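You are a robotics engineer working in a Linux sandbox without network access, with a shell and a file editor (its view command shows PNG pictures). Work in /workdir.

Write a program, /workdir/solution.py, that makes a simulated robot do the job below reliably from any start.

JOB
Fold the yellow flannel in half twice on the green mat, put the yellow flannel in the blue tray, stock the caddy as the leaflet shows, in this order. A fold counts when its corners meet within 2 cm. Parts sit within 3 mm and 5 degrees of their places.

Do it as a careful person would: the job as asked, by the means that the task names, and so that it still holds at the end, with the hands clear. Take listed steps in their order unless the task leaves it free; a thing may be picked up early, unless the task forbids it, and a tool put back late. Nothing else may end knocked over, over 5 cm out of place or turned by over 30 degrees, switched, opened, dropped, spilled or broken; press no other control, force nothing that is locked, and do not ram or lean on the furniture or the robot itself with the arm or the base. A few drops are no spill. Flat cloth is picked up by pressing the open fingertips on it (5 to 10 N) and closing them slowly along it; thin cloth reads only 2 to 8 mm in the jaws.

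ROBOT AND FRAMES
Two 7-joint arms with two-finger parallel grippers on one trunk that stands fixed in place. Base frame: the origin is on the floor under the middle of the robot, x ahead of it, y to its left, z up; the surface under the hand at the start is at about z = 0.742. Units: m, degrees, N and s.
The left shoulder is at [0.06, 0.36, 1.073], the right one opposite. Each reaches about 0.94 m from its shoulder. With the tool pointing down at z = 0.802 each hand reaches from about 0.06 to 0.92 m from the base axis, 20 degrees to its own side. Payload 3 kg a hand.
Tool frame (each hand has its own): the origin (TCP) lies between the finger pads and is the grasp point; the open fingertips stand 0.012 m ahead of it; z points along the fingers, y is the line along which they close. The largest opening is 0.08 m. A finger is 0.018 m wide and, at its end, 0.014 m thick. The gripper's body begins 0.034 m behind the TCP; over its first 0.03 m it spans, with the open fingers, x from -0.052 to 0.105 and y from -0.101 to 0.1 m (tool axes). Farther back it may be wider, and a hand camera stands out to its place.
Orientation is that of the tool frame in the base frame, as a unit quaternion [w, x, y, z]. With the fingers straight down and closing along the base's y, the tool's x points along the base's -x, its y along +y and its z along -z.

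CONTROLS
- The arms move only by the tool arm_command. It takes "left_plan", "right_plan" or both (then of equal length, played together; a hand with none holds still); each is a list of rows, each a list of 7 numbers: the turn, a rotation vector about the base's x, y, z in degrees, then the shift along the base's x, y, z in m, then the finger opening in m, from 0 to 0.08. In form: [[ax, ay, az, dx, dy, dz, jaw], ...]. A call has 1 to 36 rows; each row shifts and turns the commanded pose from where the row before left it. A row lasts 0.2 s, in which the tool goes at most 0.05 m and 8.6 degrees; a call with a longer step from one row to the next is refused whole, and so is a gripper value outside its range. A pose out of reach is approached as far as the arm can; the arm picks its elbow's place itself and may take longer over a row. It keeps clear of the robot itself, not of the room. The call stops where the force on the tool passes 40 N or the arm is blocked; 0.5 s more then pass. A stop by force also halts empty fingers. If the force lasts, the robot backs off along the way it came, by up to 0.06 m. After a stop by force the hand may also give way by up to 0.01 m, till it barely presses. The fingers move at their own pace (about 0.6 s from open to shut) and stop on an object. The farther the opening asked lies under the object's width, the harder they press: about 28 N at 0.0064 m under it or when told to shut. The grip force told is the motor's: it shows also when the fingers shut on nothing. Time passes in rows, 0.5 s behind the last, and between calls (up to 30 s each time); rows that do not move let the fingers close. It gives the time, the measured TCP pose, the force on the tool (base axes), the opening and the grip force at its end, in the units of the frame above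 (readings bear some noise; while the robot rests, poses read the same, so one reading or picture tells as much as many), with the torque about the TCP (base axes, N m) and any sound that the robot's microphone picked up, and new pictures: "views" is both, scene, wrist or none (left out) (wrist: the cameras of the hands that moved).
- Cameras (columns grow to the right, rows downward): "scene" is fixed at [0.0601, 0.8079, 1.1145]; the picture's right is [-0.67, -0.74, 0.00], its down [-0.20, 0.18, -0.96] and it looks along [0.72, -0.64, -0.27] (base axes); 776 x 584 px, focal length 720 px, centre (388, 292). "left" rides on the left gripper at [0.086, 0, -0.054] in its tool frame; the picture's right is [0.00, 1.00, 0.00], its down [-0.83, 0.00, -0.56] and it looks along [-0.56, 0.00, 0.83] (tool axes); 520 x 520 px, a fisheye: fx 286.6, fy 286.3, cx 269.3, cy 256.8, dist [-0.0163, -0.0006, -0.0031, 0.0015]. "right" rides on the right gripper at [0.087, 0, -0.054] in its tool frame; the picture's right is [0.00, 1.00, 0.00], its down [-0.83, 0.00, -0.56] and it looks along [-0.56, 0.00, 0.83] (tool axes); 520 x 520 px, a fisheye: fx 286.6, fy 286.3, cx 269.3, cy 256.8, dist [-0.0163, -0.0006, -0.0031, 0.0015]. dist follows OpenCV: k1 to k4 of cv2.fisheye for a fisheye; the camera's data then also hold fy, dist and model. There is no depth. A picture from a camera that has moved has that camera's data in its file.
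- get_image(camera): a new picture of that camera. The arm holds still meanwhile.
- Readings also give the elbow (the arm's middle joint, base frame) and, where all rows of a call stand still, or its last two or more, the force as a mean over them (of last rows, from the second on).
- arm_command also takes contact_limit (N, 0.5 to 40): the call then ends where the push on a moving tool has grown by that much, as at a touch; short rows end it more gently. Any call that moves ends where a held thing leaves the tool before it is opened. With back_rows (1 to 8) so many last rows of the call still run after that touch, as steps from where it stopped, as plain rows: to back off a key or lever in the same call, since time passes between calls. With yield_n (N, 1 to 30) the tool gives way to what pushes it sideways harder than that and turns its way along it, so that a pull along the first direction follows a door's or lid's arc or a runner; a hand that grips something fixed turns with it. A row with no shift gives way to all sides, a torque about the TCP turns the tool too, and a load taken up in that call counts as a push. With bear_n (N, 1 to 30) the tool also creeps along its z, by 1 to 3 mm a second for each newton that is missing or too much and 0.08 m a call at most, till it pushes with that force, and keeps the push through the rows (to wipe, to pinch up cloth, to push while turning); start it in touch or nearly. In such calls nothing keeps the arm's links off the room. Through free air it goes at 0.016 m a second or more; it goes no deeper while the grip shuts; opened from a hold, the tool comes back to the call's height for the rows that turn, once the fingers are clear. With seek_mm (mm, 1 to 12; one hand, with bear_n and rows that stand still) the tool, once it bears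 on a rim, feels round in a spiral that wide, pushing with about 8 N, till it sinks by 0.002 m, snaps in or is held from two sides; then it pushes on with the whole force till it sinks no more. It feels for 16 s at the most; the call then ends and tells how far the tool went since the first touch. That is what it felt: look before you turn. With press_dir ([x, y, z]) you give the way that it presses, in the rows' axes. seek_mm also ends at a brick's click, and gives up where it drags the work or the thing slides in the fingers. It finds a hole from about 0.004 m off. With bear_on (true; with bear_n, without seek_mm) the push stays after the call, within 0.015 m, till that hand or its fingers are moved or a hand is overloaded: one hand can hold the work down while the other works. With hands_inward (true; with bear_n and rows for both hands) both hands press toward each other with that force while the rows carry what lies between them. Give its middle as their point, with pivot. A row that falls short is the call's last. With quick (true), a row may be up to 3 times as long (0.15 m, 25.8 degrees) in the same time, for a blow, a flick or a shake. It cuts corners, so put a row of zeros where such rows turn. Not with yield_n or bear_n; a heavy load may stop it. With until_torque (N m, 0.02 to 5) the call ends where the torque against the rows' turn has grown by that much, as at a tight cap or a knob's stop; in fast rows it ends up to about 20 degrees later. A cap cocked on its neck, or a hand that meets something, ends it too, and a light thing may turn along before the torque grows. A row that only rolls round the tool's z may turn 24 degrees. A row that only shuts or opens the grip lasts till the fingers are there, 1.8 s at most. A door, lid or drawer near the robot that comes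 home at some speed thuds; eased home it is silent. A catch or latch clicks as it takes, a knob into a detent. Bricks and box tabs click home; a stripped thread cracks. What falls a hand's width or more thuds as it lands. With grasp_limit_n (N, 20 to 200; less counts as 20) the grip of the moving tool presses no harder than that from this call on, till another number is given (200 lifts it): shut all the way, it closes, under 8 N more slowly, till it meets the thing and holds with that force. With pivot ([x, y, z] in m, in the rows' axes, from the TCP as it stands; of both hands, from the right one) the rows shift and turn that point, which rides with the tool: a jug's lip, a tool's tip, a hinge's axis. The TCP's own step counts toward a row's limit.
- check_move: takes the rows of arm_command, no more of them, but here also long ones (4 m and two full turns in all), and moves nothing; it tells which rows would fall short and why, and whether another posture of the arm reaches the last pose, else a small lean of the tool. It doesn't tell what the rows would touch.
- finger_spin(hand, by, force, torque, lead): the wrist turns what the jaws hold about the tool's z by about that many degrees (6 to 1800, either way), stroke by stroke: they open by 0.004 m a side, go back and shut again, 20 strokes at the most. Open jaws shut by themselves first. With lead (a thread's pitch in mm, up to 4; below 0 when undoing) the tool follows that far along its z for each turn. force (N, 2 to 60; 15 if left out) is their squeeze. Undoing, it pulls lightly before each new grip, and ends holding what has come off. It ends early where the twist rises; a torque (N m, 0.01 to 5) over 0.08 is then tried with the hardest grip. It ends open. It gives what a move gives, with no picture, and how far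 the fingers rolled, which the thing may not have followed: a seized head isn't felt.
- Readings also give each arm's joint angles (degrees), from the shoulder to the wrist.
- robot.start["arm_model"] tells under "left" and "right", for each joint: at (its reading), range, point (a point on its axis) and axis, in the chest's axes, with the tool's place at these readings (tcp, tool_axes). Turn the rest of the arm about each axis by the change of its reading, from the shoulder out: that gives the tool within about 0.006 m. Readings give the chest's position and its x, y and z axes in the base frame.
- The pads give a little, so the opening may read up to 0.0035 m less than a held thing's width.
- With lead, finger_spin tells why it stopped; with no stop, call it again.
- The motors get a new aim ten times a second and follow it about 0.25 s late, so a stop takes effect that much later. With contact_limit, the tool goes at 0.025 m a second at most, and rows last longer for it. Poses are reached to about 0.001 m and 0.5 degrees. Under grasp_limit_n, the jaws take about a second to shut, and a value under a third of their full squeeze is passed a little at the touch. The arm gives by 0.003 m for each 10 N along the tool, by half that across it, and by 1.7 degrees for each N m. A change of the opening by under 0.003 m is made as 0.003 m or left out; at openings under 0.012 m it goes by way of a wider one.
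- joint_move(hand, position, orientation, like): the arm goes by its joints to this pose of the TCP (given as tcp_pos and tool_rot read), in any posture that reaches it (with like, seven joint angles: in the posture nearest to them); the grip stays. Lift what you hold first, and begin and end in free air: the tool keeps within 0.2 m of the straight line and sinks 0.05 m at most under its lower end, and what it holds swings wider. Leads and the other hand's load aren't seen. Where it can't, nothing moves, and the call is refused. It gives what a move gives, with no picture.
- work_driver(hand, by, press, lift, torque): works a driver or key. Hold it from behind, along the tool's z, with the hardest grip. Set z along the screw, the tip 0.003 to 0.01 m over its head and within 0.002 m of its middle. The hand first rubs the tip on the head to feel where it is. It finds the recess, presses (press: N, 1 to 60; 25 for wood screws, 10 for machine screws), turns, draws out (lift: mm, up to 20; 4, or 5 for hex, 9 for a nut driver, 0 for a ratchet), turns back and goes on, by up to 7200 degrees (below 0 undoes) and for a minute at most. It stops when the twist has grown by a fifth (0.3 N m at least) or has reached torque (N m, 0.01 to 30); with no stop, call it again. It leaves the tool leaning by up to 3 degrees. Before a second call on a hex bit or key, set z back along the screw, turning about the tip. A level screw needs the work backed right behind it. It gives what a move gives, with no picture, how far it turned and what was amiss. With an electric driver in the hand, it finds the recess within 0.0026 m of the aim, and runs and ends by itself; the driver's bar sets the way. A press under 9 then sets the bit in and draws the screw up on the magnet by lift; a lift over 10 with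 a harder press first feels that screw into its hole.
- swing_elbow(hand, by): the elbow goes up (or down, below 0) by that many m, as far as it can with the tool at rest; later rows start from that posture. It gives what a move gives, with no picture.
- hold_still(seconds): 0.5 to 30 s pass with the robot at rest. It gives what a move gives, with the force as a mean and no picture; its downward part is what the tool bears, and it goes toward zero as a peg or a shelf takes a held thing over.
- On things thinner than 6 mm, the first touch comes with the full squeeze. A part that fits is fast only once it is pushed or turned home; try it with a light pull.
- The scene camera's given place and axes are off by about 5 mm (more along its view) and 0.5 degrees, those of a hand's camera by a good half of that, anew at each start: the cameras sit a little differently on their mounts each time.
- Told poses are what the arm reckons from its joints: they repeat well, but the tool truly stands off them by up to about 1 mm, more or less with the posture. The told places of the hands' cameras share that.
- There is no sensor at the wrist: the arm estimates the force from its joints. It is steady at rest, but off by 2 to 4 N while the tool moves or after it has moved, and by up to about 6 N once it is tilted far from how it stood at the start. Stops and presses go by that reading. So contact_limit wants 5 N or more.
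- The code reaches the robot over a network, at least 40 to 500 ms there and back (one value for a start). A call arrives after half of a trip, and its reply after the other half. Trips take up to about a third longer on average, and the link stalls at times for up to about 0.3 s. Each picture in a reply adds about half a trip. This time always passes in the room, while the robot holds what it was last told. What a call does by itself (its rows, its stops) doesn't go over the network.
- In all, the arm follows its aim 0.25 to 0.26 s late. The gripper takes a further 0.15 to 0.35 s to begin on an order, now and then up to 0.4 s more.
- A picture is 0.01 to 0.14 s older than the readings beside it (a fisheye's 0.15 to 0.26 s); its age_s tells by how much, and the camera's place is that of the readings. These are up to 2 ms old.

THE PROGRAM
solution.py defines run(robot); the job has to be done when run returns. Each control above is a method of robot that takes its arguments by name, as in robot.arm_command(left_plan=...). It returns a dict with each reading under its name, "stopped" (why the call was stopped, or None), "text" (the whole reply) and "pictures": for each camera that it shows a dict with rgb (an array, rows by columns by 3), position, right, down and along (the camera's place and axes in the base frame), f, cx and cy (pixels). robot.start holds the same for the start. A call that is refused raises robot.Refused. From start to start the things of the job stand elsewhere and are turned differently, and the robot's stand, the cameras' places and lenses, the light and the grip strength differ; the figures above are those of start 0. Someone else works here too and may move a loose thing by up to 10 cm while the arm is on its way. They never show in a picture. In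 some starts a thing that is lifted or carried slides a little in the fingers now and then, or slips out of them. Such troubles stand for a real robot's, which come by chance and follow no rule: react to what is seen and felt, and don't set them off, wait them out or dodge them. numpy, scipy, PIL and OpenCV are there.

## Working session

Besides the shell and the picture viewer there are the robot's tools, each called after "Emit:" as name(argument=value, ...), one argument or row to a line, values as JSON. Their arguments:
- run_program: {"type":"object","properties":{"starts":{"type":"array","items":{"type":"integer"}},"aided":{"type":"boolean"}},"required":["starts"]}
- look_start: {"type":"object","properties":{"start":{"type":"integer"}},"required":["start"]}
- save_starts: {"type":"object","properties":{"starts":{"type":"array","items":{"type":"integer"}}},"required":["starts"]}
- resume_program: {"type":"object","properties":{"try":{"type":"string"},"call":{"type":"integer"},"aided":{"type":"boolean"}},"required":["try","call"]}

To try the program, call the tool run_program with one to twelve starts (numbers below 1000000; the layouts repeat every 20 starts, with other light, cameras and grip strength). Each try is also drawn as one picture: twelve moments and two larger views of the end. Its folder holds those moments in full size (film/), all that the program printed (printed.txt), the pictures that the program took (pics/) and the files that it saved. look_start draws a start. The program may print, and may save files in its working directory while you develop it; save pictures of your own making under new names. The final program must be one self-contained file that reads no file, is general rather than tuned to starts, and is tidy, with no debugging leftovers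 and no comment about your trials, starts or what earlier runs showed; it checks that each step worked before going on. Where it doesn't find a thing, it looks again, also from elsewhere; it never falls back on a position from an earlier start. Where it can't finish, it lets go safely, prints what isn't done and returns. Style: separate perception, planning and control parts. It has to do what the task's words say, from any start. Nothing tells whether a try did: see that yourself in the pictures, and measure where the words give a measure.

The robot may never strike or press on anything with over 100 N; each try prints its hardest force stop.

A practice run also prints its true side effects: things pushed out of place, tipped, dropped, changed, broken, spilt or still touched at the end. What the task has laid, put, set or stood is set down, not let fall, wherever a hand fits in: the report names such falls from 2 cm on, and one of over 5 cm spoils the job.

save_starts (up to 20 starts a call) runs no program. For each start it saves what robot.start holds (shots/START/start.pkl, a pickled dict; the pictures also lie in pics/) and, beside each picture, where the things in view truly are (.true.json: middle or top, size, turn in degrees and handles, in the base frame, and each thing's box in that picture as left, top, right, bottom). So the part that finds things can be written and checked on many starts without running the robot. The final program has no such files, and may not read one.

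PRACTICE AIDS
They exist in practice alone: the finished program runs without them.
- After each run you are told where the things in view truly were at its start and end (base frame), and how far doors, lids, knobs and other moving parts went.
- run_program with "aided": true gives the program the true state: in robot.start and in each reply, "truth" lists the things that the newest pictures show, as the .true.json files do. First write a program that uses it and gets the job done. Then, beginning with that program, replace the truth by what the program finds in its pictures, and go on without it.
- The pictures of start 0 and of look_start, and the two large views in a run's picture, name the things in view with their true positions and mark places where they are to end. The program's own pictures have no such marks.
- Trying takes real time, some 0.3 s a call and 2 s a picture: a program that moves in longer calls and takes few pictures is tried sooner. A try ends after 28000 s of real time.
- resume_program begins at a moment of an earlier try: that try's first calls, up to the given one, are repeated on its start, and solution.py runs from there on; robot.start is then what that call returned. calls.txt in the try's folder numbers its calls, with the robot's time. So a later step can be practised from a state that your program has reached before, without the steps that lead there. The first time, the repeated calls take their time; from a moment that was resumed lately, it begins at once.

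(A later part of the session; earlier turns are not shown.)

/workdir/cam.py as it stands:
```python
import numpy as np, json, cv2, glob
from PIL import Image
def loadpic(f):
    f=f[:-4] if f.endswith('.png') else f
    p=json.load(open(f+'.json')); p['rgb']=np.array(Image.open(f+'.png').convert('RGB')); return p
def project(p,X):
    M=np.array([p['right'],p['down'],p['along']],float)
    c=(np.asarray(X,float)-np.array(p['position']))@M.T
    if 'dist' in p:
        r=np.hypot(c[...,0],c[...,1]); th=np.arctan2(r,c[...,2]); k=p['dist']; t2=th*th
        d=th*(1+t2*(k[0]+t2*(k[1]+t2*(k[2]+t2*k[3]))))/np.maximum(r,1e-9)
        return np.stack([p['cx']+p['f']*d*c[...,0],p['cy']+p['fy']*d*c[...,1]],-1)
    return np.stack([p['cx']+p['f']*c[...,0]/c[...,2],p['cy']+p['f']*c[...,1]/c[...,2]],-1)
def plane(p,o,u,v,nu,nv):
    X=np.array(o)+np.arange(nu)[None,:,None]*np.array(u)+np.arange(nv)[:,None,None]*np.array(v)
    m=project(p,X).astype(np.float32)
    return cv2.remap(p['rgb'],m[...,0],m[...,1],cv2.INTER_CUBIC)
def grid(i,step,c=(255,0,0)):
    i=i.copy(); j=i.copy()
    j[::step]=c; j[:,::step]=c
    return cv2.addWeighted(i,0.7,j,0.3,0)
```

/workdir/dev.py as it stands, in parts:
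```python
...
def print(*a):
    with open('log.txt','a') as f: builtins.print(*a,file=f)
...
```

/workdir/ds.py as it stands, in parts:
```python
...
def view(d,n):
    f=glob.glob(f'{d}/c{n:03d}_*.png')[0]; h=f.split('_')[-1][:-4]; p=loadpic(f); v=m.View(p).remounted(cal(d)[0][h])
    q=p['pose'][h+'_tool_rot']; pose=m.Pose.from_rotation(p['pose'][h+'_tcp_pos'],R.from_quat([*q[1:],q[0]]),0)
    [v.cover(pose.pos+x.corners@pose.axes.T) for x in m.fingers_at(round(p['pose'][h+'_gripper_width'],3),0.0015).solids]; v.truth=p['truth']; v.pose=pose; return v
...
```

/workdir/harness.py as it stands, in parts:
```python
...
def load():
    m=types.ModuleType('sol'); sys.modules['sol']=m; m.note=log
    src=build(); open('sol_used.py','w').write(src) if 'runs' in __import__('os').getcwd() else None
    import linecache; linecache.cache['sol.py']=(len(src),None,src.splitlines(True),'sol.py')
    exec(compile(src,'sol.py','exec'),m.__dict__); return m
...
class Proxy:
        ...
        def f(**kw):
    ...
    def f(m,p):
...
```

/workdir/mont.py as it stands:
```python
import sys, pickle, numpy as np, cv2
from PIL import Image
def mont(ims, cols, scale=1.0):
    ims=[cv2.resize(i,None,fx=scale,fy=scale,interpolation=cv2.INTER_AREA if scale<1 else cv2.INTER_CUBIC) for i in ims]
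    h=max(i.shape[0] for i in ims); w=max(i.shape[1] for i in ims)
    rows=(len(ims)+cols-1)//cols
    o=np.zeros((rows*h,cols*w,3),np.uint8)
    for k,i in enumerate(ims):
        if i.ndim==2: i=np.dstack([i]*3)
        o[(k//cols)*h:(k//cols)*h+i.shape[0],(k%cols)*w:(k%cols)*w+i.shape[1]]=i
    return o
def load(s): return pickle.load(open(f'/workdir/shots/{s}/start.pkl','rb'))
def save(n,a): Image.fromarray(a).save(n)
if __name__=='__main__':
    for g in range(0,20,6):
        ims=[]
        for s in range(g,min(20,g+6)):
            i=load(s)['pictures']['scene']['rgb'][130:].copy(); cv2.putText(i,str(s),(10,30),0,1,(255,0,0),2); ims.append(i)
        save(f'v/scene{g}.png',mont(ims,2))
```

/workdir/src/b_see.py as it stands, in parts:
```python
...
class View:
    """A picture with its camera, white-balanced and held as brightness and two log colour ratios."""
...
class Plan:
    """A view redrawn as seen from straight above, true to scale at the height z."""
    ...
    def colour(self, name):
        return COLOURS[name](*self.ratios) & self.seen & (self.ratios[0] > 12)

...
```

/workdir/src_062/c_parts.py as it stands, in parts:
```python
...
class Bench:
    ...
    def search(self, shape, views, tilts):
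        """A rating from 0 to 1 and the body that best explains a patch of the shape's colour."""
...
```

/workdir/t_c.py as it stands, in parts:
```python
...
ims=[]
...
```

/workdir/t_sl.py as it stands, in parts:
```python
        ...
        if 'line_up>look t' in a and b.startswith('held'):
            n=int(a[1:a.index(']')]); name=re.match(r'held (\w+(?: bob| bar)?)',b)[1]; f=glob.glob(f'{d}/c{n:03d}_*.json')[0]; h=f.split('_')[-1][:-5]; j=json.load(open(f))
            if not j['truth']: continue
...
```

View /workdir/v/a.png

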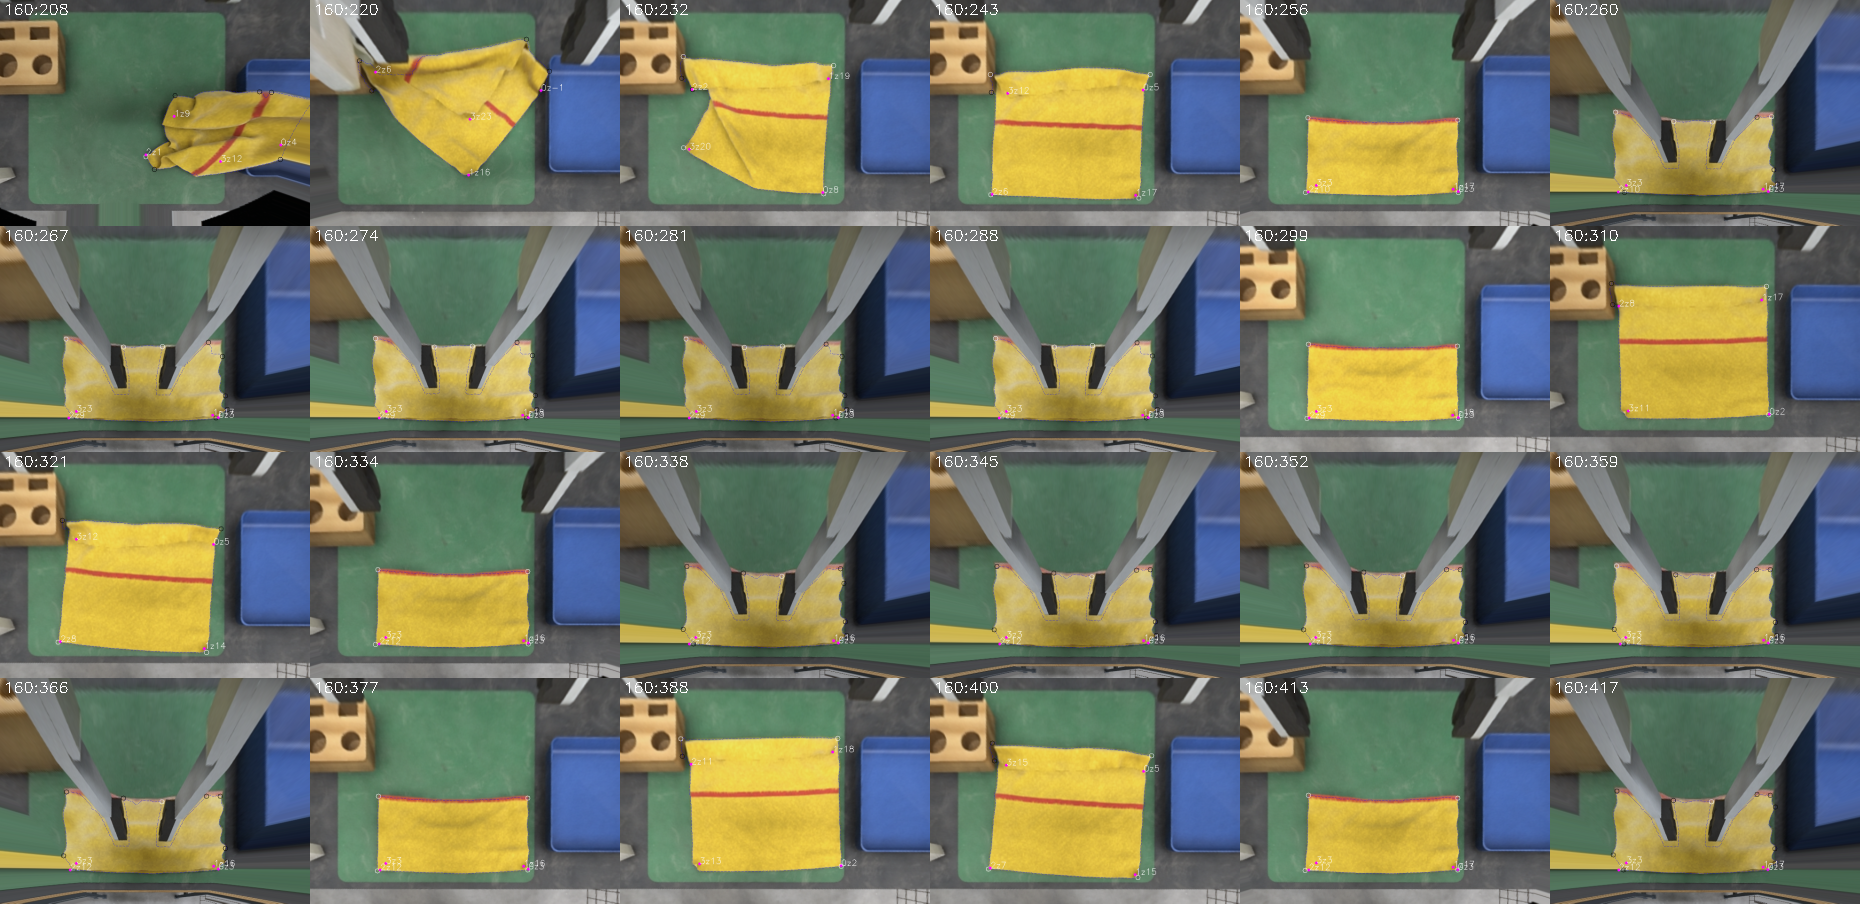

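```bash
cd /workdir && cat t_c.py; cat > t_k.py <<'E'
"""Close-ups of the four true corners in given pictures: run:start:call ..."""
import sys,glob,json,cv2,numpy as np
from mont import mont,save
from cam import loadpic
import harness
harness.log=lambda *a:None
m=harness.load(); ims=[]
for a in sys.argv[1:]:
    r,s,n=a.split(':'); f=glob.glob(f'runs/{r}_start{s}/c{int(n):03d}_*.png')[0]
    v=m.View(loadpic(f)); t=[t for t in json.load(open(f[:-3]+'json'))['truth'] if t['name']=='yellow flannel'][0]
    for k,c in enumerate(t['own_corners']):
        p=v.project(np.array(c)); M=np.array([[5,0,110-5*p[0]],[0,5,110-5*p[1]]],float)
        i=cv2.warpAffine(v.rgb,M,(220,220),flags=cv2.INTER_CUBIC); cv2.circle(i,(110,110),2,(255,0,255),-1)
        cv2.putText(i,f'{s}:{n} c{k} z{int(1000*(c[2]-.742))}',(3,14),0,0.5,(255,255,255),1); ims.append(i)
save('v/a.png',mont(ims,8))
E
python3 t_k.py 064:160:232 064:160:243 064:160:256 064:160:310 064:160:321 064:160:334 064:177:376 064:178:383 064:169:442 064:161:93; grep -h 'look t=' runs/064_start160/log.txt | sed -n '7,22p' | cut -c1-220
```

```text
from ds import *
import sys,re,json,glob
ims=[]
for d in sorted(sum([glob.glob(f'runs/{r}*') for r in sys.argv[2:]],[])):
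    st=''
    for l in open(d+'/log.txt'):
        if l.startswith('STAGE'): st=l.split()[1]
        mm=re.search(r'(\[\[.*\]\]) ([\d.]+)\s*$',l)
        if l.startswith('[') and mm:
            if st==sys.argv[1]:
                C=np.array(json.loads(mm[1])); g=np.linalg.norm(C[:,None]-C[None],axis=-1).max()*1000; n=int(l[1:l.index(']')])
                if g<70:
                    v=view(d,n); c=C.mean(0)[:2]; P=m.Plan(v,c+(-0.03,-0.075),c+(0.075,0.03),0.746,0.0003); i=P.image; gr=i.mean(-1); lo,hi=np.percentile(gr[P.colour('yellow')],(2,99.5))
                    i=np.clip((i-0.6*lo)/(hi-0.6*lo)*170,0,255).astype(np.uint8).copy()
                    for p in C: cv2.circle(i,tuple(int(x) for x in((p[:2]-P.low)/P.step)[::-1]),2,(255,0,255),-1)
                    i=i[::-1,::-1].copy(); cv2.putText(i,f"{d[5:].replace('start','')} {g:.0f}",(5,20),0,0.6,(255,255,255),2); ims.append(i)
            st=''
save('v/a.png',mont(ims,5))
[22] work>survey>look t= r=2 {'camera': 'left'}  [[0.7, 0.059, 0.743], [0.766, -0.032, 0.745], [0.677, -0.169, 0.743], [0.727, -0.04, 0.784]] 0.2
[25] work>survey>look t= r=3 {'camera': 'left'}  [[0.7, 0.059, 0.743], [0.766, -0.032, 0.745], [0.677, -0.169, 0.743], [0.727, -0.04, 0.784]] 0.2
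[28] work>survey>look t= r=2 {'camera': 'left'}  [[0.7, 0.059, 0.743], [0.766, -0.032, 0.745], [0.677, -0.169, 0.743], [0.727, -0.04, 0.784]] 0.2
[31] fold_and_stow>see_tray>look t= r=3 {'camera': 'right'}  [[0.7, 0.059, 0.743], [0.766, -0.032, 0.745], [0.677, -0.169, 0.743], [0.727, -0.04, 0.784]] 0.2
[34] survey>see>look t= r=2 {'camera': 'right'}  [[0.7, 0.059, 0.743], [0.766, -0.032, 0.745], [0.677, -0.169, 0.743], [0.727, -0.04, 0.784]] 0.2
[37] take>see>look t= r=3 {'camera': 'right'}  [[0.7, 0.059, 0.743], [0.766, -0.032, 0.745], [0.677, -0.169, 0.743], [0.727, -0.04, 0.784]] 0.2
[47] take>see>look t= r=3 {'camera': 'left'}  [[0.737, -0.1, 0.744], [0.664, -0.13, 0.743], [0.636, -0.373, 0.834], [0.738, -0.195, 0.753]] 0.33
[61] take>see>look t= r=2 {'camera': 'right'}  [[0.768, 0.134, 0.752], [0.674, 0.054, 0.743], [0.764, -0.151, 0.743], [0.683, -0.124, 0.743]] 0.39
[73] survey>see>look t= r=2 {'camera': 'right'}  [[0.792, 0.093, 0.743], [0.73, -0.039, 0.743], [0.706, -0.126, 0.743], [0.823, -0.187, 0.745]] 0.3
[76] take>see>look t= r=2 {'camera': 'right'}  [[0.792, 0.093, 0.743], [0.73, -0.039, 0.743], [0.706, -0.126, 0.743], [0.823, -0.187, 0.745]] 0.3
[87] take>see>look t= r=2 {'camera': 'left'}  [[0.685, -0.068, 0.743], [0.646, -0.143, 0.743], [0.689, -0.355, 0.836], [0.646, -0.267, 0.752]] 0.3
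[99] take>see>look t= r=2 {'camera': 'left'}  [[0.671, -0.073, 0.743], [0.638, -0.146, 0.743], [0.688, -0.355, 0.836], [0.649, -0.27, 0.749]] 0.3
[111] take>see>look t= r=3 {'camera': 'right'}  [[0.823, 0.11, 0.789], [0.8, 0.059, 0.749], [0.832, -0.172, 0.767], [0.752, -0.145, 0.743]] 0.3
[123] survey>see>look t= r=2 {'camera': 'right'}  [[0.856, 0.08, 0.752], [0.791, 0.024, 0.749], [0.816, -0.225, 0.743], [0.802, -0.186, 0.764]] 0.26
[126] take>see>look t= r=2 {'camera': 'right'}  [[0.856, 0.08, 0.752], [0.791, 0.024, 0.749], [0.816, -0.225, 0.743], [0.802, -0.186, 0.764]] 0.26
[136] take>see>look t= r=2 {'camera': 'left'}  [[0.712, -0.098, 0.746], [0.668, -0.115, 0.743], [0.594, -0.367, 0.745], [0.751, -0.344, 0.766]] 0.34
```

View /workdir/v/a.png

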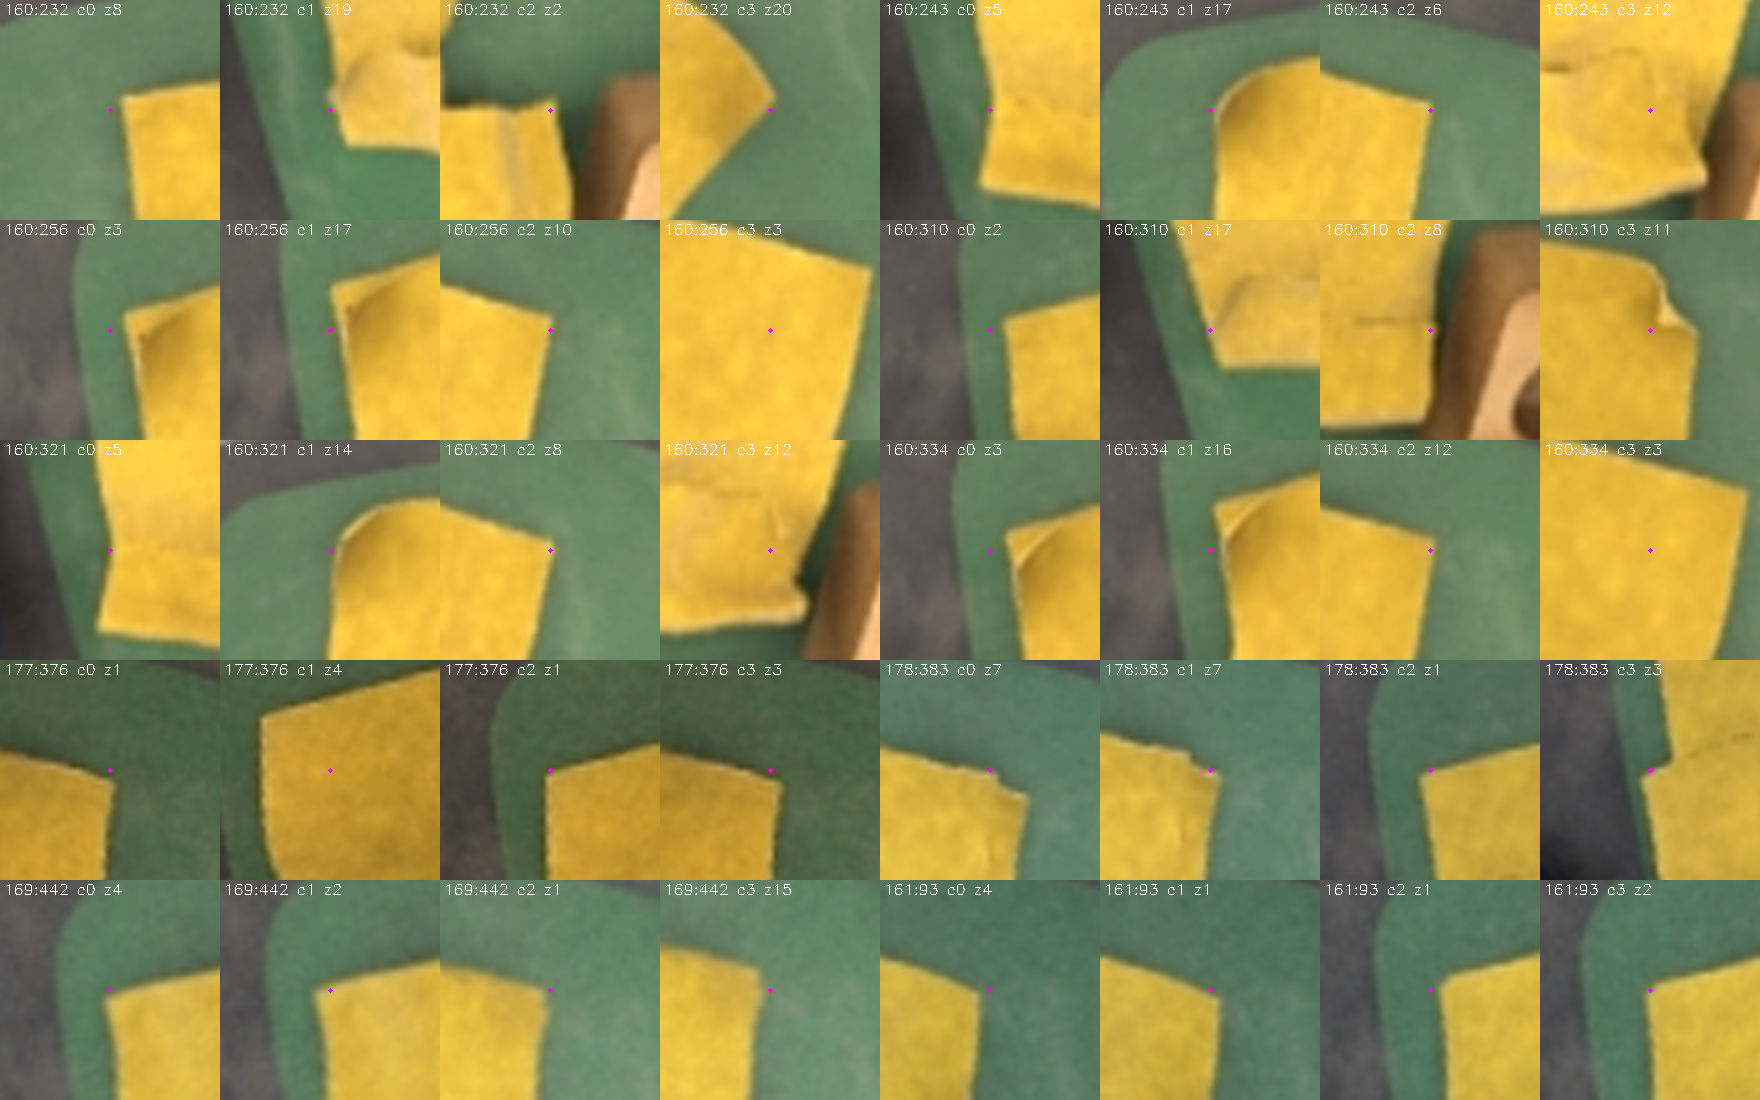

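```bash
cd /workdir && cat t_off.py; ls runs | cut -c1-3 | uniq -c | tail -16 | tr '\n' ' '
```

```text
import glob,re,sys,numpy as np,json
for d in sorted(sum([glob.glob(f'runs/{r}*') for r in sys.argv[1:]],[])):
    seq=None
    def show():
        if not seq or len(seq)<2: return
        C0,C1=seq[0][1],seq[1][1]; o=np.argsort(C0[:,1]); pairs=[]
        for a,b in(o[:2],o[2:]):
            if (C1-C0)[a,0]<(C1-C0)[b,0]: a,b=b,a
            pairs.append((a,b))   # upper, lower
        out=[]
        for tag,C in seq:
            if tag in('fold2','tray'):
                g=np.linalg.norm(C[:,None]-C[None],axis=-1).max()*1000
                out.append(f"{tag} {g:.0f} "+' '.join(str(np.round((C[k]-C.mean(0))[:2]*1000).astype(int).tolist()).replace(' ','') for p in pairs for k in p)*(tag=='fold2'))
            else: out.append(tag+' '+' '.join('%d/%d'%tuple(np.round((C[a]-C[b])[:2]*1000)) for a,b in pairs))
        print(d[5:].replace('start',''),' | '.join(out))
    st=''
    for l in open(d+'/log.txt'):
        if l.startswith('STAGE'): st=l.split()[1]
        mm=re.search(r'(\[\[.*\]\]) ([\d.]+)\s*$',l)
        if l.startswith('[') and mm:
            C=np.array(json.loads(mm[1]))
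            if st=='first': show(); seq=[('fold1',C)]
            elif st=='second' and seq: seq.append(('fold2',C))
            elif st=='tray' and seq: seq.append(('tray',C))
            elif 'take_open_edge>see' in l: seq.append(('push',C))
            elif 'take_open_edge>look' in l: seq.append(('held',C))
            st=''
    show()
     12 049       1 050       1 051       1 052       1 053       1 054       1 055       1 056      12 057       4 058       3 059      12 060      12 061      12 062       4 063      12 064 
```

```bash
cd /workdir && cat > t_off.py <<'E'
"""Per second fold: offsets (upper - lower) after fold 1, when held, after fold 2, in the tray."""
import glob,re,sys,numpy as np,json
rows=[]
for d in sorted(sum([glob.glob(f'runs/{r}*') for r in sys.argv[1:]],[])):
    S={}
    def show():
        if not('first' in S and 'second' in S and 'held' in S): return
        C0,C1,C2=S['first'],S['held'],S['second']; o=np.argsort(C0[:,1]); pairs=[]
        for a,b in(o[:2],o[2:]):
            if C1[a,2]+C0[a,2]<C1[b,2]+C0[b,2]: a,b=b,a
            pairs.append((a,b))   # upper, lower; right end first
        G=lambda C:np.linalg.norm(C[:,None]-C[None],axis=-1).max()*1000
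        if G(C2)>40: return
        f=lambda C:' '.join('%3d/%3d'%tuple(np.round((C[a]-C[b])[:2]*1000)) for a,b in pairs)
        rel=lambda C:' '.join('%3d,%3d,%2d'%tuple(np.round((C[k]-C.mean(0))*1000)) for k in (pairs[0][0],pairs[0][1],pairs[1][1],pairs[1][0]))
        print(d[5:].replace('start','').ljust(7),'f1',f(C0),'| held',f(C1),'| %2.0f'%G(C2),rel(C2),'|',('%2.0f '%G(S['tray'])+rel(S['tray'])) if 'tray' in S else '')
        rows.append([(C2[k]-C2.mean(0))*1000 for k in (pairs[0][0],pairs[0][1],pairs[1][1],pairs[1][0])])
    st=''
    for l in open(d+'/log.txt'):
        if l.startswith('STAGE'): st=l.split()[1]
        mm=re.search(r'(\[\[.*\]\]) ([\d.]+)\s*$',l)
        if l.startswith('[') and mm:
            C=np.array(json.loads(mm[1]))
            if st=='first': show(); S={'first':C}
            elif st in('second','tray'): S[st]=C
            elif 'take_open_edge>look' in l: S['held']=C
            st=''
    show()
print(np.mean(rows,0).round(1).tolist(),np.std(rows,0).round(1).tolist())
E
python3 t_off.py 060 061 062 064
```

```text
062_141 f1   0/  5  -1/  2 | held   2/  5  -1/  0 |  9   1, -1, 3  -2,  3, 2  -5, -1,-3   4, -1,-3 | 13   5, -3, 4  -2,  0, 3  -6,  0,-3   4,  2,-3
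062_141 f1   2/  4  -2/  1 | held  -4/ 17 -12/-16 | 19   4,  1, 4  -7, -1, 1  -6, -5,-2  11,  4,-2 | 
062_142 f1  -1/  3   2/ -2 | held  -1/  3   1/ -1 |  8   0,  2, 2  -1,  2, 1  -4, -1,-1   4, -2,-3 |  8   2, -1, 3  -2, -1, 2  -2,  0, 0   3,  1,-3
062_143 f1   2/ -3   1/ -8 | held   1/  0   2/ -8 | 18  -3, -5, 4  -1,  4, 0   1, 10,-1   3, -8,-1 | 17  -3, -8, 4  -4, -2,-1   1,  7,-2   5,  1,-3
062_144 f1   1/  2   0/  0 | held   3/  3   0/ -1 | 22  -4, -7, 6  -1, 13,-2  -2, -2,-2   6, -4,-2 | 18  -2, -9, 4   1,  9, 3  -2,  0,-4   3,  1,-4
062_146 f1   0/  0  -2/ -1 | held  -2/  1  -2/ -2 | 13  -4, -3, 3  -6, -1, 2   4,  4,-2   5, -1,-4 | 12  -2, -2, 0  -7, -1, 0   3,  1, 1   5,  2,-1
062_148 f1   1/  4  -1/  3 | held   2/  5  -1/  6 | 10   0, -3, 2   1,  5, 1  -1,  1, 0   1, -4,-4 |  9   0, -5, 2   1,  2, 2   0,  1, 0   1,  2,-4
062_153 f1   0/  4   0/  3 | held   1/  4  -2/  1 | 13  -2, -3, 3   1,  8,-1   0,  1,-1   1, -5,-2 | 12   1, -5, 4   0,  6, 0  -2, -1,-1   1, -1,-3
062_157 f1   0/  0   2/ -5 | held  -2/  2   2/ -7 | 16  -1, -6, 4  -3,  3, 1  -1,  8,-2   6, -6,-2 | 16   0, -6, 3  -5, -1, 1   0,  9,-2   5, -3,-3
062_158 f1  14/ 14  -1/ -3 | held  18/ 11   0/ -4 | 16   6, -6, 3  -6,  5, 3   0,  5,-2  -1, -5,-2 | 65  28,-21, 5   5,-24,-3 -21, 21,-1 -12, 23,-3
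062_159 f1   1/  2  -2/  1 | held   0/  3  -3/  0 |  9  -2, -2, 3  -1,  2, 1  -1, -1,-1   5,  2,-1 |  8   0, -2, 3  -2,  0, 0  -1, -1,-1   4,  3,-2
064_163 f1  -1/  3   2/  1 | held   0/  3   1/ -1 | 21  -2,  2, 4  -2, 12,-1  -3, -8, 0   8, -7,-1 | 
064_164 f1   0/  7   4/  6 | held   2/  6   1/  3 | 16  -2, -3, 4  -2,  8, 1  -2, -2,-1   7, -4,-3 | 11   1, -6, 3   0,  6, 2  -2, -2,-1   1,  2,-3
064_165 f1   3/  3  -1/  2 | held   2/  4  -2/  0 | 19  -4, -8, 6  -2, 10,-1  -1,  1,-2   6, -2,-3 | 18  -2, -9, 7   1,  6,-2   0,  0,-3   2,  3,-4
064_166 f1  -1/  6   7/  3 | held  -2/ 10   1/ -2 | 14  -1,  2, 6  -3,  3,-2  -4, -3,-2   8, -1,-4 | 12   1, -2, 5  -4, -1, 2  -3, -2, 0   4,  4,-5
064_167 f1   0/ -2   0/ -3 | held  -2/ -1   1/ -4 | 16  -4, -2, 3  -3,  1, 2   1,  8,-2   6, -7,-2 | 19  -4, -6, 3  -6, -4, 0   1,  7,-2  11,  5,-2
064_169 f1   0/  0  -1/  1 | held  -1/  2  -2/  0 |  9  -2, -2, 3   0,  5, 0  -3, -2,-1   5, -1,-3 | 10  -2, -3, 3  -1,  1, 0  -3, -1,-1   5,  2,-3
064_172 f1   1/  3   0/  0 | held   0/  4  -2/ -1 | 10  -1, -2, 4  -2,  1, 1  -3,  1,-2   6,  1,-3 | 18   3, -9, 5  -4, -1, 1  -2,  5,-2   3,  7,-3
064_172 f1  -3/  3   1/  2 | held  -3/  5  -2/ -2 | 11  -2, -4, 3  -1,  6, 1  -3, -3,-1   7,  1,-1 | 10  -2, -2, 2   1,  2, 5  -3,  1,-1   5,  0,-4
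064_177 f1   0/ -4  -2/ -5 | held  -2/ -1  -1/ -8 | 12  -2,  1, 2  -5, -1, 1   1,  0, 0   6, -1,-3 | 12  -2, -4, 2  -5, -2, 1   1,  2, 1   5,  4,-4
064_177 f1  14/ 15   0/ -3 | held  15/ 12   0/ -4 | 19   4,-12, 4  -7,  3, 0  -2,  5,-1   4,  3,-4 | 26   1,-14, 3  -8, -4, 2   0,  9, 0   5, 10,-5
[[-1.0, -2.9, 3.6], [-2.5, 4.3, 0.5], [-1.6, 0.8, -1.4], [5.1, -2.2, -2.6]] [[2.7, 3.4, 1.2], [2.3, 3.9, 1.2], [2.3, 4.4, 0.8], [2.5, 3.3, 0.8]]
```

```bash
cd /workdir && grep -n 'look t=' runs/064_start177/log.txt | awk -F'[][]' '$2>=335' | cut -c1-210; cat > t_k2.py <<'E'
"""Contrast-stretched plan close-ups round one true corner: run:start:call:corner ..."""
from ds import *
import sys,json,glob
ims=[]
for a in sys.argv[1:]:
    r,s,n,k=a.split(':'); d=f'runs/{r}_start{s}'; n=int(n); f=glob.glob(f'{d}/c{n:03d}_*.json')[0]
    C=np.array([t for t in json.load(open(f))['truth'] if t['name']=='yellow flannel'][0]['own_corners']); c=C[int(k),:2]
    v=view(d,n); P=m.Plan(v,c-0.05,c+0.05,0.746,0.0003); i=P.image; gr=i.mean(-1); lo,hi=np.percentile(gr[P.colour('yellow')],(2,99.5))
    i=np.clip((i-0.6*lo)/(hi-0.6*lo)*170,0,255).astype(np.uint8).copy()
    for p in C: cv2.circle(i,tuple(int(x) for x in((p[:2]-P.low)/P.step)[::-1]),2,(255,0,255),-1)
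    i=i[::-1,::-1].copy(); cv2.putText(i,a,(5,20),0,0.6,(255,255,255),2); ims.append(i)
save('v/a.png',mont(ims,5))
E
cat ds.py
```

```text
430:[339] survey>see>look t= r=2 {'camera': 'right'}  [[0.85, 0.098, 0.751], [0.839, -0.194, 0.744], [0.658, -0.233, 0.743], [0.64, 0.084, 0.743]] 0.7
444:[350] survey>see>look t= r=2 {'camera': 'right'}  [[0.614, 0.106, 0.744], [0.618, -0.198, 0.75], [0.873, -0.213, 0.745], [0.877, 0.099, 0.745]] 0.91
459:[363] survey>see>look t= r=2 {'camera': 'right'}  [[0.859, 0.097, 0.745], [0.835, -0.189, 0.744], [0.626, -0.211, 0.743], [0.631, 0.106, 0.743]] 0.74
475:[376] survey>see>look t= r=2 {'camera': 'right'}  [[0.629, 0.103, 0.743], [0.642, -0.201, 0.746], [0.628, -0.216, 0.743], [0.629, 0.1, 0.745]] 0.49
480:[380] see_edge>see>look t= r=2 {'camera': 'left'}  [[0.629, 0.103, 0.743], [0.642, -0.201, 0.746], [0.628, -0.216, 0.743], [0.629, 0.1, 0.745]] 0.49
489:[387] see_edge>see>look t= r=2 {'camera': 'left'}  [[0.629, 0.103, 0.743], [0.642, -0.201, 0.747], [0.628, -0.215, 0.743], [0.629, 0.099, 0.746]] 0.49
498:[394] see_edge>see>look t= r=2 {'camera': 'left'}  [[0.629, 0.103, 0.743], [0.642, -0.201, 0.747], [0.628, -0.215, 0.743], [0.629, 0.099, 0.746]] 0.49
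507:[401] see_edge>see>look t= r=2 {'camera': 'left'}  [[0.629, 0.103, 0.743], [0.642, -0.201, 0.747], [0.628, -0.215, 0.743], [0.629, 0.099, 0.746]] 0.49
516:[408] see_edge>see>look t= r=2 {'camera': 'left'}  [[0.629, 0.103, 0.743], [0.642, -0.201, 0.747], [0.628, -0.215, 0.743], [0.629, 0.099, 0.746]] 0.49
525:[415] see_edge>see>look t= r=2 {'camera': 'left'}  [[0.629, 0.103, 0.743], [0.642, -0.201, 0.747], [0.628, -0.215, 0.743], [0.629, 0.099, 0.746]] 0.49
533:[422] fold_second>take_open_edge>look t= r=2 {'camera': 'left'}  [[0.617, 0.088, 0.743], [0.634, -0.191, 0.747], [0.619, -0.203, 0.743], [0.617, 0.084, 0.746]] 0.48
550:[437] survey>see>look t= r=2 {'camera': 'right'}  [[0.636, 0.083, 0.746], [0.642, 0.066, 0.751], [0.631, 0.081, 0.747], [0.642, 0.081, 0.743]] 0.26
557:[442] see_edge>see>look t= r=2 {'camera': 'left'}  [[0.636, 0.083, 0.746], [0.642, 0.066, 0.751], [0.631, 0.081, 0.747], [0.642, 0.081, 0.743]] 0.26
564:[446] lay_in_tray>see_tray>look t= r=2 {'camera': 'right'}  [[0.636, 0.083, 0.746], [0.642, 0.066, 0.751], [0.631, 0.081, 0.747], [0.642, 0.081, 0.743]] 0.26
567:[449] lay_in_tray>see>look t= r=2 {'camera': 'right'}  [[0.636, 0.083, 0.746], [0.642, 0.066, 0.751], [0.631, 0.081, 0.747], [0.642, 0.081, 0.743]] 0.26
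579:[460] lay_in_tray>see_tray>look t= r=2 {'camera': 'right'}  [[0.729, -0.263, 0.751], [0.73, -0.286, 0.754], [0.721, -0.276, 0.753], [0.734, -0.262, 0.746]] 0.26
"""The caddy data set."""
import harness, glob, os, pickle, numpy as np, cv2
from cam import loadpic
from mont import mont, save
from scipy.spatial.transform import Rotation as R
m=harness.load(); m.note=lambda *a:None
STARTS=[0,3,5,7,8,9,11,12,13,14,17,18]
def cal(d):
    c=d+'/cal2.pkl'
    if not os.path.exists(c):
        views={h:[m.View(loadpic(f)) for f in np.array(sorted(glob.glob(f'{d}/c0*_{h}.png')))[[0,1,3] if '047' in d else [0,1,2]]] for h in m.HANDS}
        mounts,mat=m.calibrate(views,m.find_mat(views['right'][0])); pickle.dump((mounts,mat.middle,mat.yaw),open(c,'wb'))
    mo,c,y=pickle.load(open(c,'rb')); return mo,m.Rectangle(c,m.MAT_SIZE,y)
def view(d,n):
    f=glob.glob(f'{d}/c{n:03d}_*.png')[0]; h=f.split('_')[-1][:-4]; p=loadpic(f); v=m.View(p).remounted(cal(d)[0][h])
    q=p['pose'][h+'_tool_rot']; pose=m.Pose.from_rotation(p['pose'][h+'_tcp_pos'],R.from_quat([*q[1:],q[0]]),0)
    [v.cover(pose.pos+x.corners@pose.axes.T) for x in m.fingers_at(round(p['pose'][h+'_gripper_width'],3),0.0015).solids]; v.truth=p['truth']; v.pose=pose; return v
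S={p.name:p for p in m.PARTS}
NAMES={'polish bottle':'bottle','large felt bob':'orange bob','small felt bob':'grey bob'}
def truth(v):
    out={}
    for t in v.truth:
        if t['name'] in NAMES: sh=S[NAMES[t['name']]]
        elif t['name']=='compound bar':
            l,a,b=m.colour_ratios(v.sample(np.array([[*t['centre'][:2],0.79]]))[0]); sh=S[('red' if a>0.4 else 'blue' if b>0.25 else 'white')+' bar']
        elif t['name']=='polishing caddy': sh=m.CADDY
        else: continue
        out[sh.name]=m.Body.standing(sh,[*t['centre'][:2],t['foot_top_z'][0] if sh is not m.CADDY else t['centre'][2]-0.016],t['yaw'])
    return out
def overlay(v,bodies,k=2,others=(),box=None):
    i=cv2.resize(v.rgb,None,fx=k,fy=k,interpolation=cv2.INTER_CUBIC)
    for b in bodies:
        pl,_=b.edges_seen(v,[o for o in list(others)+list(bodies) if o is not b])
        for p in v.project(b.world(pl)): cv2.circle(i,tuple(int(round(x*4)) for x in (p+0.5)*k-0.5),3,(255,0,255),-1,cv2.LINE_AA,2)
    if box is not None:
        u,w=(v.project(box[0])*k).astype(int); h=box[1]*k; i=np.pad(i,((h,h),(h,h),(0,0)))[w:w+2*h,u:u+2*h]
    return i
```

```bash
cd /workdir && python3 t_k2.py 064:177:339:1 064:177:350:1 064:177:363:1 064:177:363:2 064:177:376:1 064:177:380:1 064:177:437:1 064:177:442:1 064:177:449:1 064:177:460:1 064:165:212:1 064:165:217:1 064:167:170:1 064:167:188:1 064:172:170:1
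```

```text
(no output)
```

View /workdir/v/a.png

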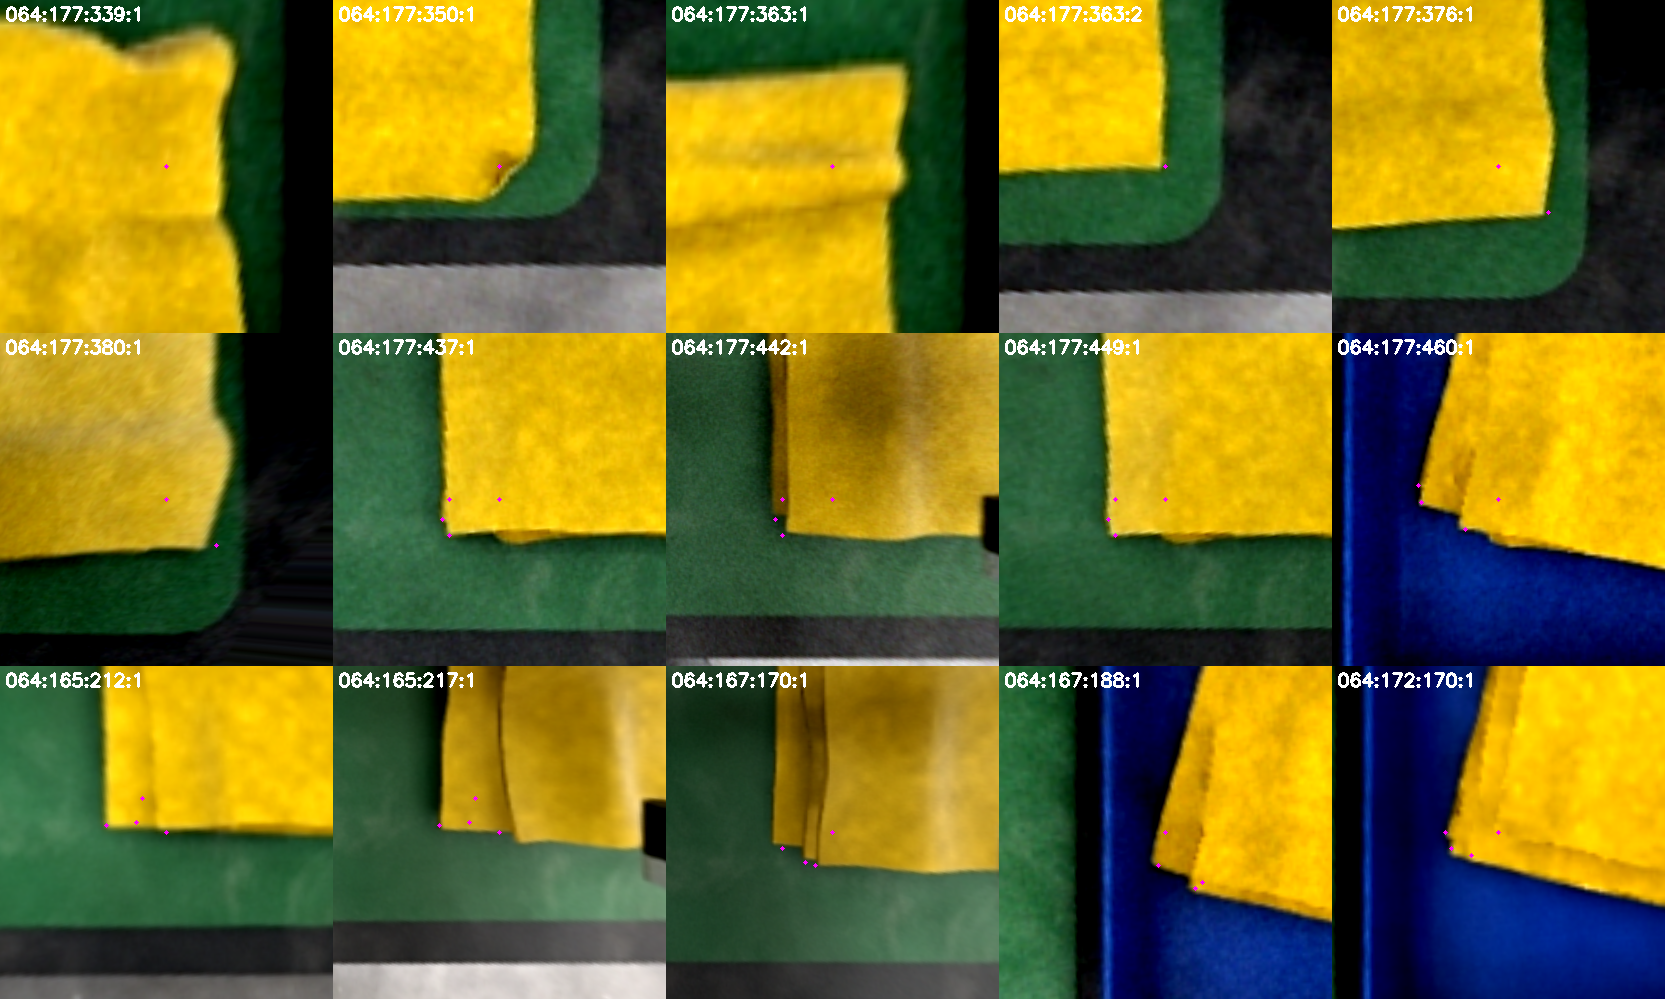

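```bash
cd /workdir && cat t_g1.py; cat > t_ear.py <<'E'
import glob,re,sys,numpy as np,json
for d in sorted(sum([glob.glob(f'runs/{r}*') for r in sys.argv[1:]],[])):
    out=[]; st=''
    try: L=open(d+'/log.txt').readlines()
    except FileNotFoundError: continue
    for l in L:
        if l.startswith('STAGE'): st=l.split()[1]
        if l.startswith('diagonal'): out.append('H')
        if l.startswith('pair'): out.append('c' if 'True' in l else 'u')
        mm=re.search(r'(\[\[.*\]\]) ([\d.]+)\s*$',l)
        if l.startswith('[') and mm:
            C=np.array(json.loads(mm[1]))
            if st=='first':
                o=np.argsort(C[:,1]); g=[np.linalg.norm(C[a]-C[b])*1000 for a,b in(o[:2],o[2:])]
                out.append('(%s%.0f,%.0f)'%('!' if max(g)>12 else '',*g))
            st=''
    if any('(' in o for o in out): print(d[5:].replace('start',''),''.join(out),end='; ')
E
python3 t_ear.py 04 05 06
```

```text
import glob,re,sys,numpy as np,json
R=[]
for d in sorted(sum([glob.glob(f'runs/{r}*') for r in sys.argv[1:]],[])):
    C=None; st=''
    for l in open(d+'/log.txt'):
        mm=re.search(r'(\[\[.*\]\]) ([\d.]+)\s*$',l)
        if l.startswith('[') and mm: C=np.array(json.loads(mm[1]))
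        if l.startswith('STAGE'): st=l.split()[1]
        if l.startswith('box') and st=='first':
            v=[float(x) for x in re.findall(r'-?[\d.]+',l)]; o=np.argsort(C[:,1]); g=[np.linalg.norm(C[a]-C[b])*1000 for a,b in(o[:2],o[2:])]
            R.append((max(g),f"{d[5:].replace('start','')} gaps {g[0]:.0f} {g[1]:.0f} box {v[0]*1000:.0f} {v[1]*1000:.0f} a{v[3]:.3f} f{v[4]:.3f}")); st=''
for r in sorted(R): print(r[1])
048_1 Hc(!26,24); 048_10 Hc(!21,27); 048_11 Hc(!26,25); 048_13 Hc(!22,27); 048_16 Hc(!15,29); 048_18 HuucHc(!30,13); 048_19 Hc(3,4); 048_4 Hc(!28,9); 049_0 HHc(5,5); 049_1 Hc(5,4); 049_11 Hc(4,1); 049_13 Hc(3,2); 049_16 Hc(5,2); 049_19 Hu(5,3); 049_2 Hc(8,2); 049_4 HHc(4,2); 049_8 Hu(6,4); 057_0 Hc(4,2); 057_10 HHc(8,2); 057_12 Hc(6,2); 057_14 HHHuc(9,4); 057_15 HHcc(2,4); 057_18 HHHcu(!10,12); 057_5 Hc(7,3); 057_6 Hc(2,3); 057_7 HHc(5,6); 057_9 HHcc(8,3); 062_141 HHHHc(5,3)Hc(6,4)c(5,5); 062_142 HcHc(!3,12); 062_143 HcHHuccc(!4,14); 062_144 HHHHHHcuc(3,3)Hc; 062_146 Hc(11,5)c(!4,15)uc(2,2); 062_147 HHcc(3,4)c(5,2)c(!188,72)Hcc(!11,16)uHH; 062_148 Hc(5,3); 062_150 HHHHucHHHHc(!13,3)c(!15,29); 062_153 Hc(4,3); 062_157 HHc(5,4)c(2,9); 062_158 HHc(!29,30)HHHcu(!20,4); 062_159 HHcc(2,3)c(4,2)c(!25,26)c(3,3); 064_160 HHHHHc(!18,23)cu(!17,22)cu(!18,24)c; 064_161 Hc(4,4)c(3,3)c(3,2)c(2,2)c(5,2)c(4,2)Hc(5,1); 064_163 Hc(4,5)c(4,4)c(2,4)c(4,3)HHH; 064_164 Hc(5,3)c(2,5)c(8,7)Hc(5,5); 064_165 HHc(7,4)HHccu; 064_166 HHu(8,10)HHHHHH; 064_167 Hc(3,4)HHHccH; 064_169 Hc(3,4)Huc(7,4)c(!3,16); 064_170 HHHcc(4,4)cHcHHc; 064_172 Hc(5,2)HHHc(5,2); 064_177 Hcc(4,6)Hucucu(!21,4); 064_178 HHc(5,4)c(3,5)cc(2,6)c(!29,8)uuc(3,6); 
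```

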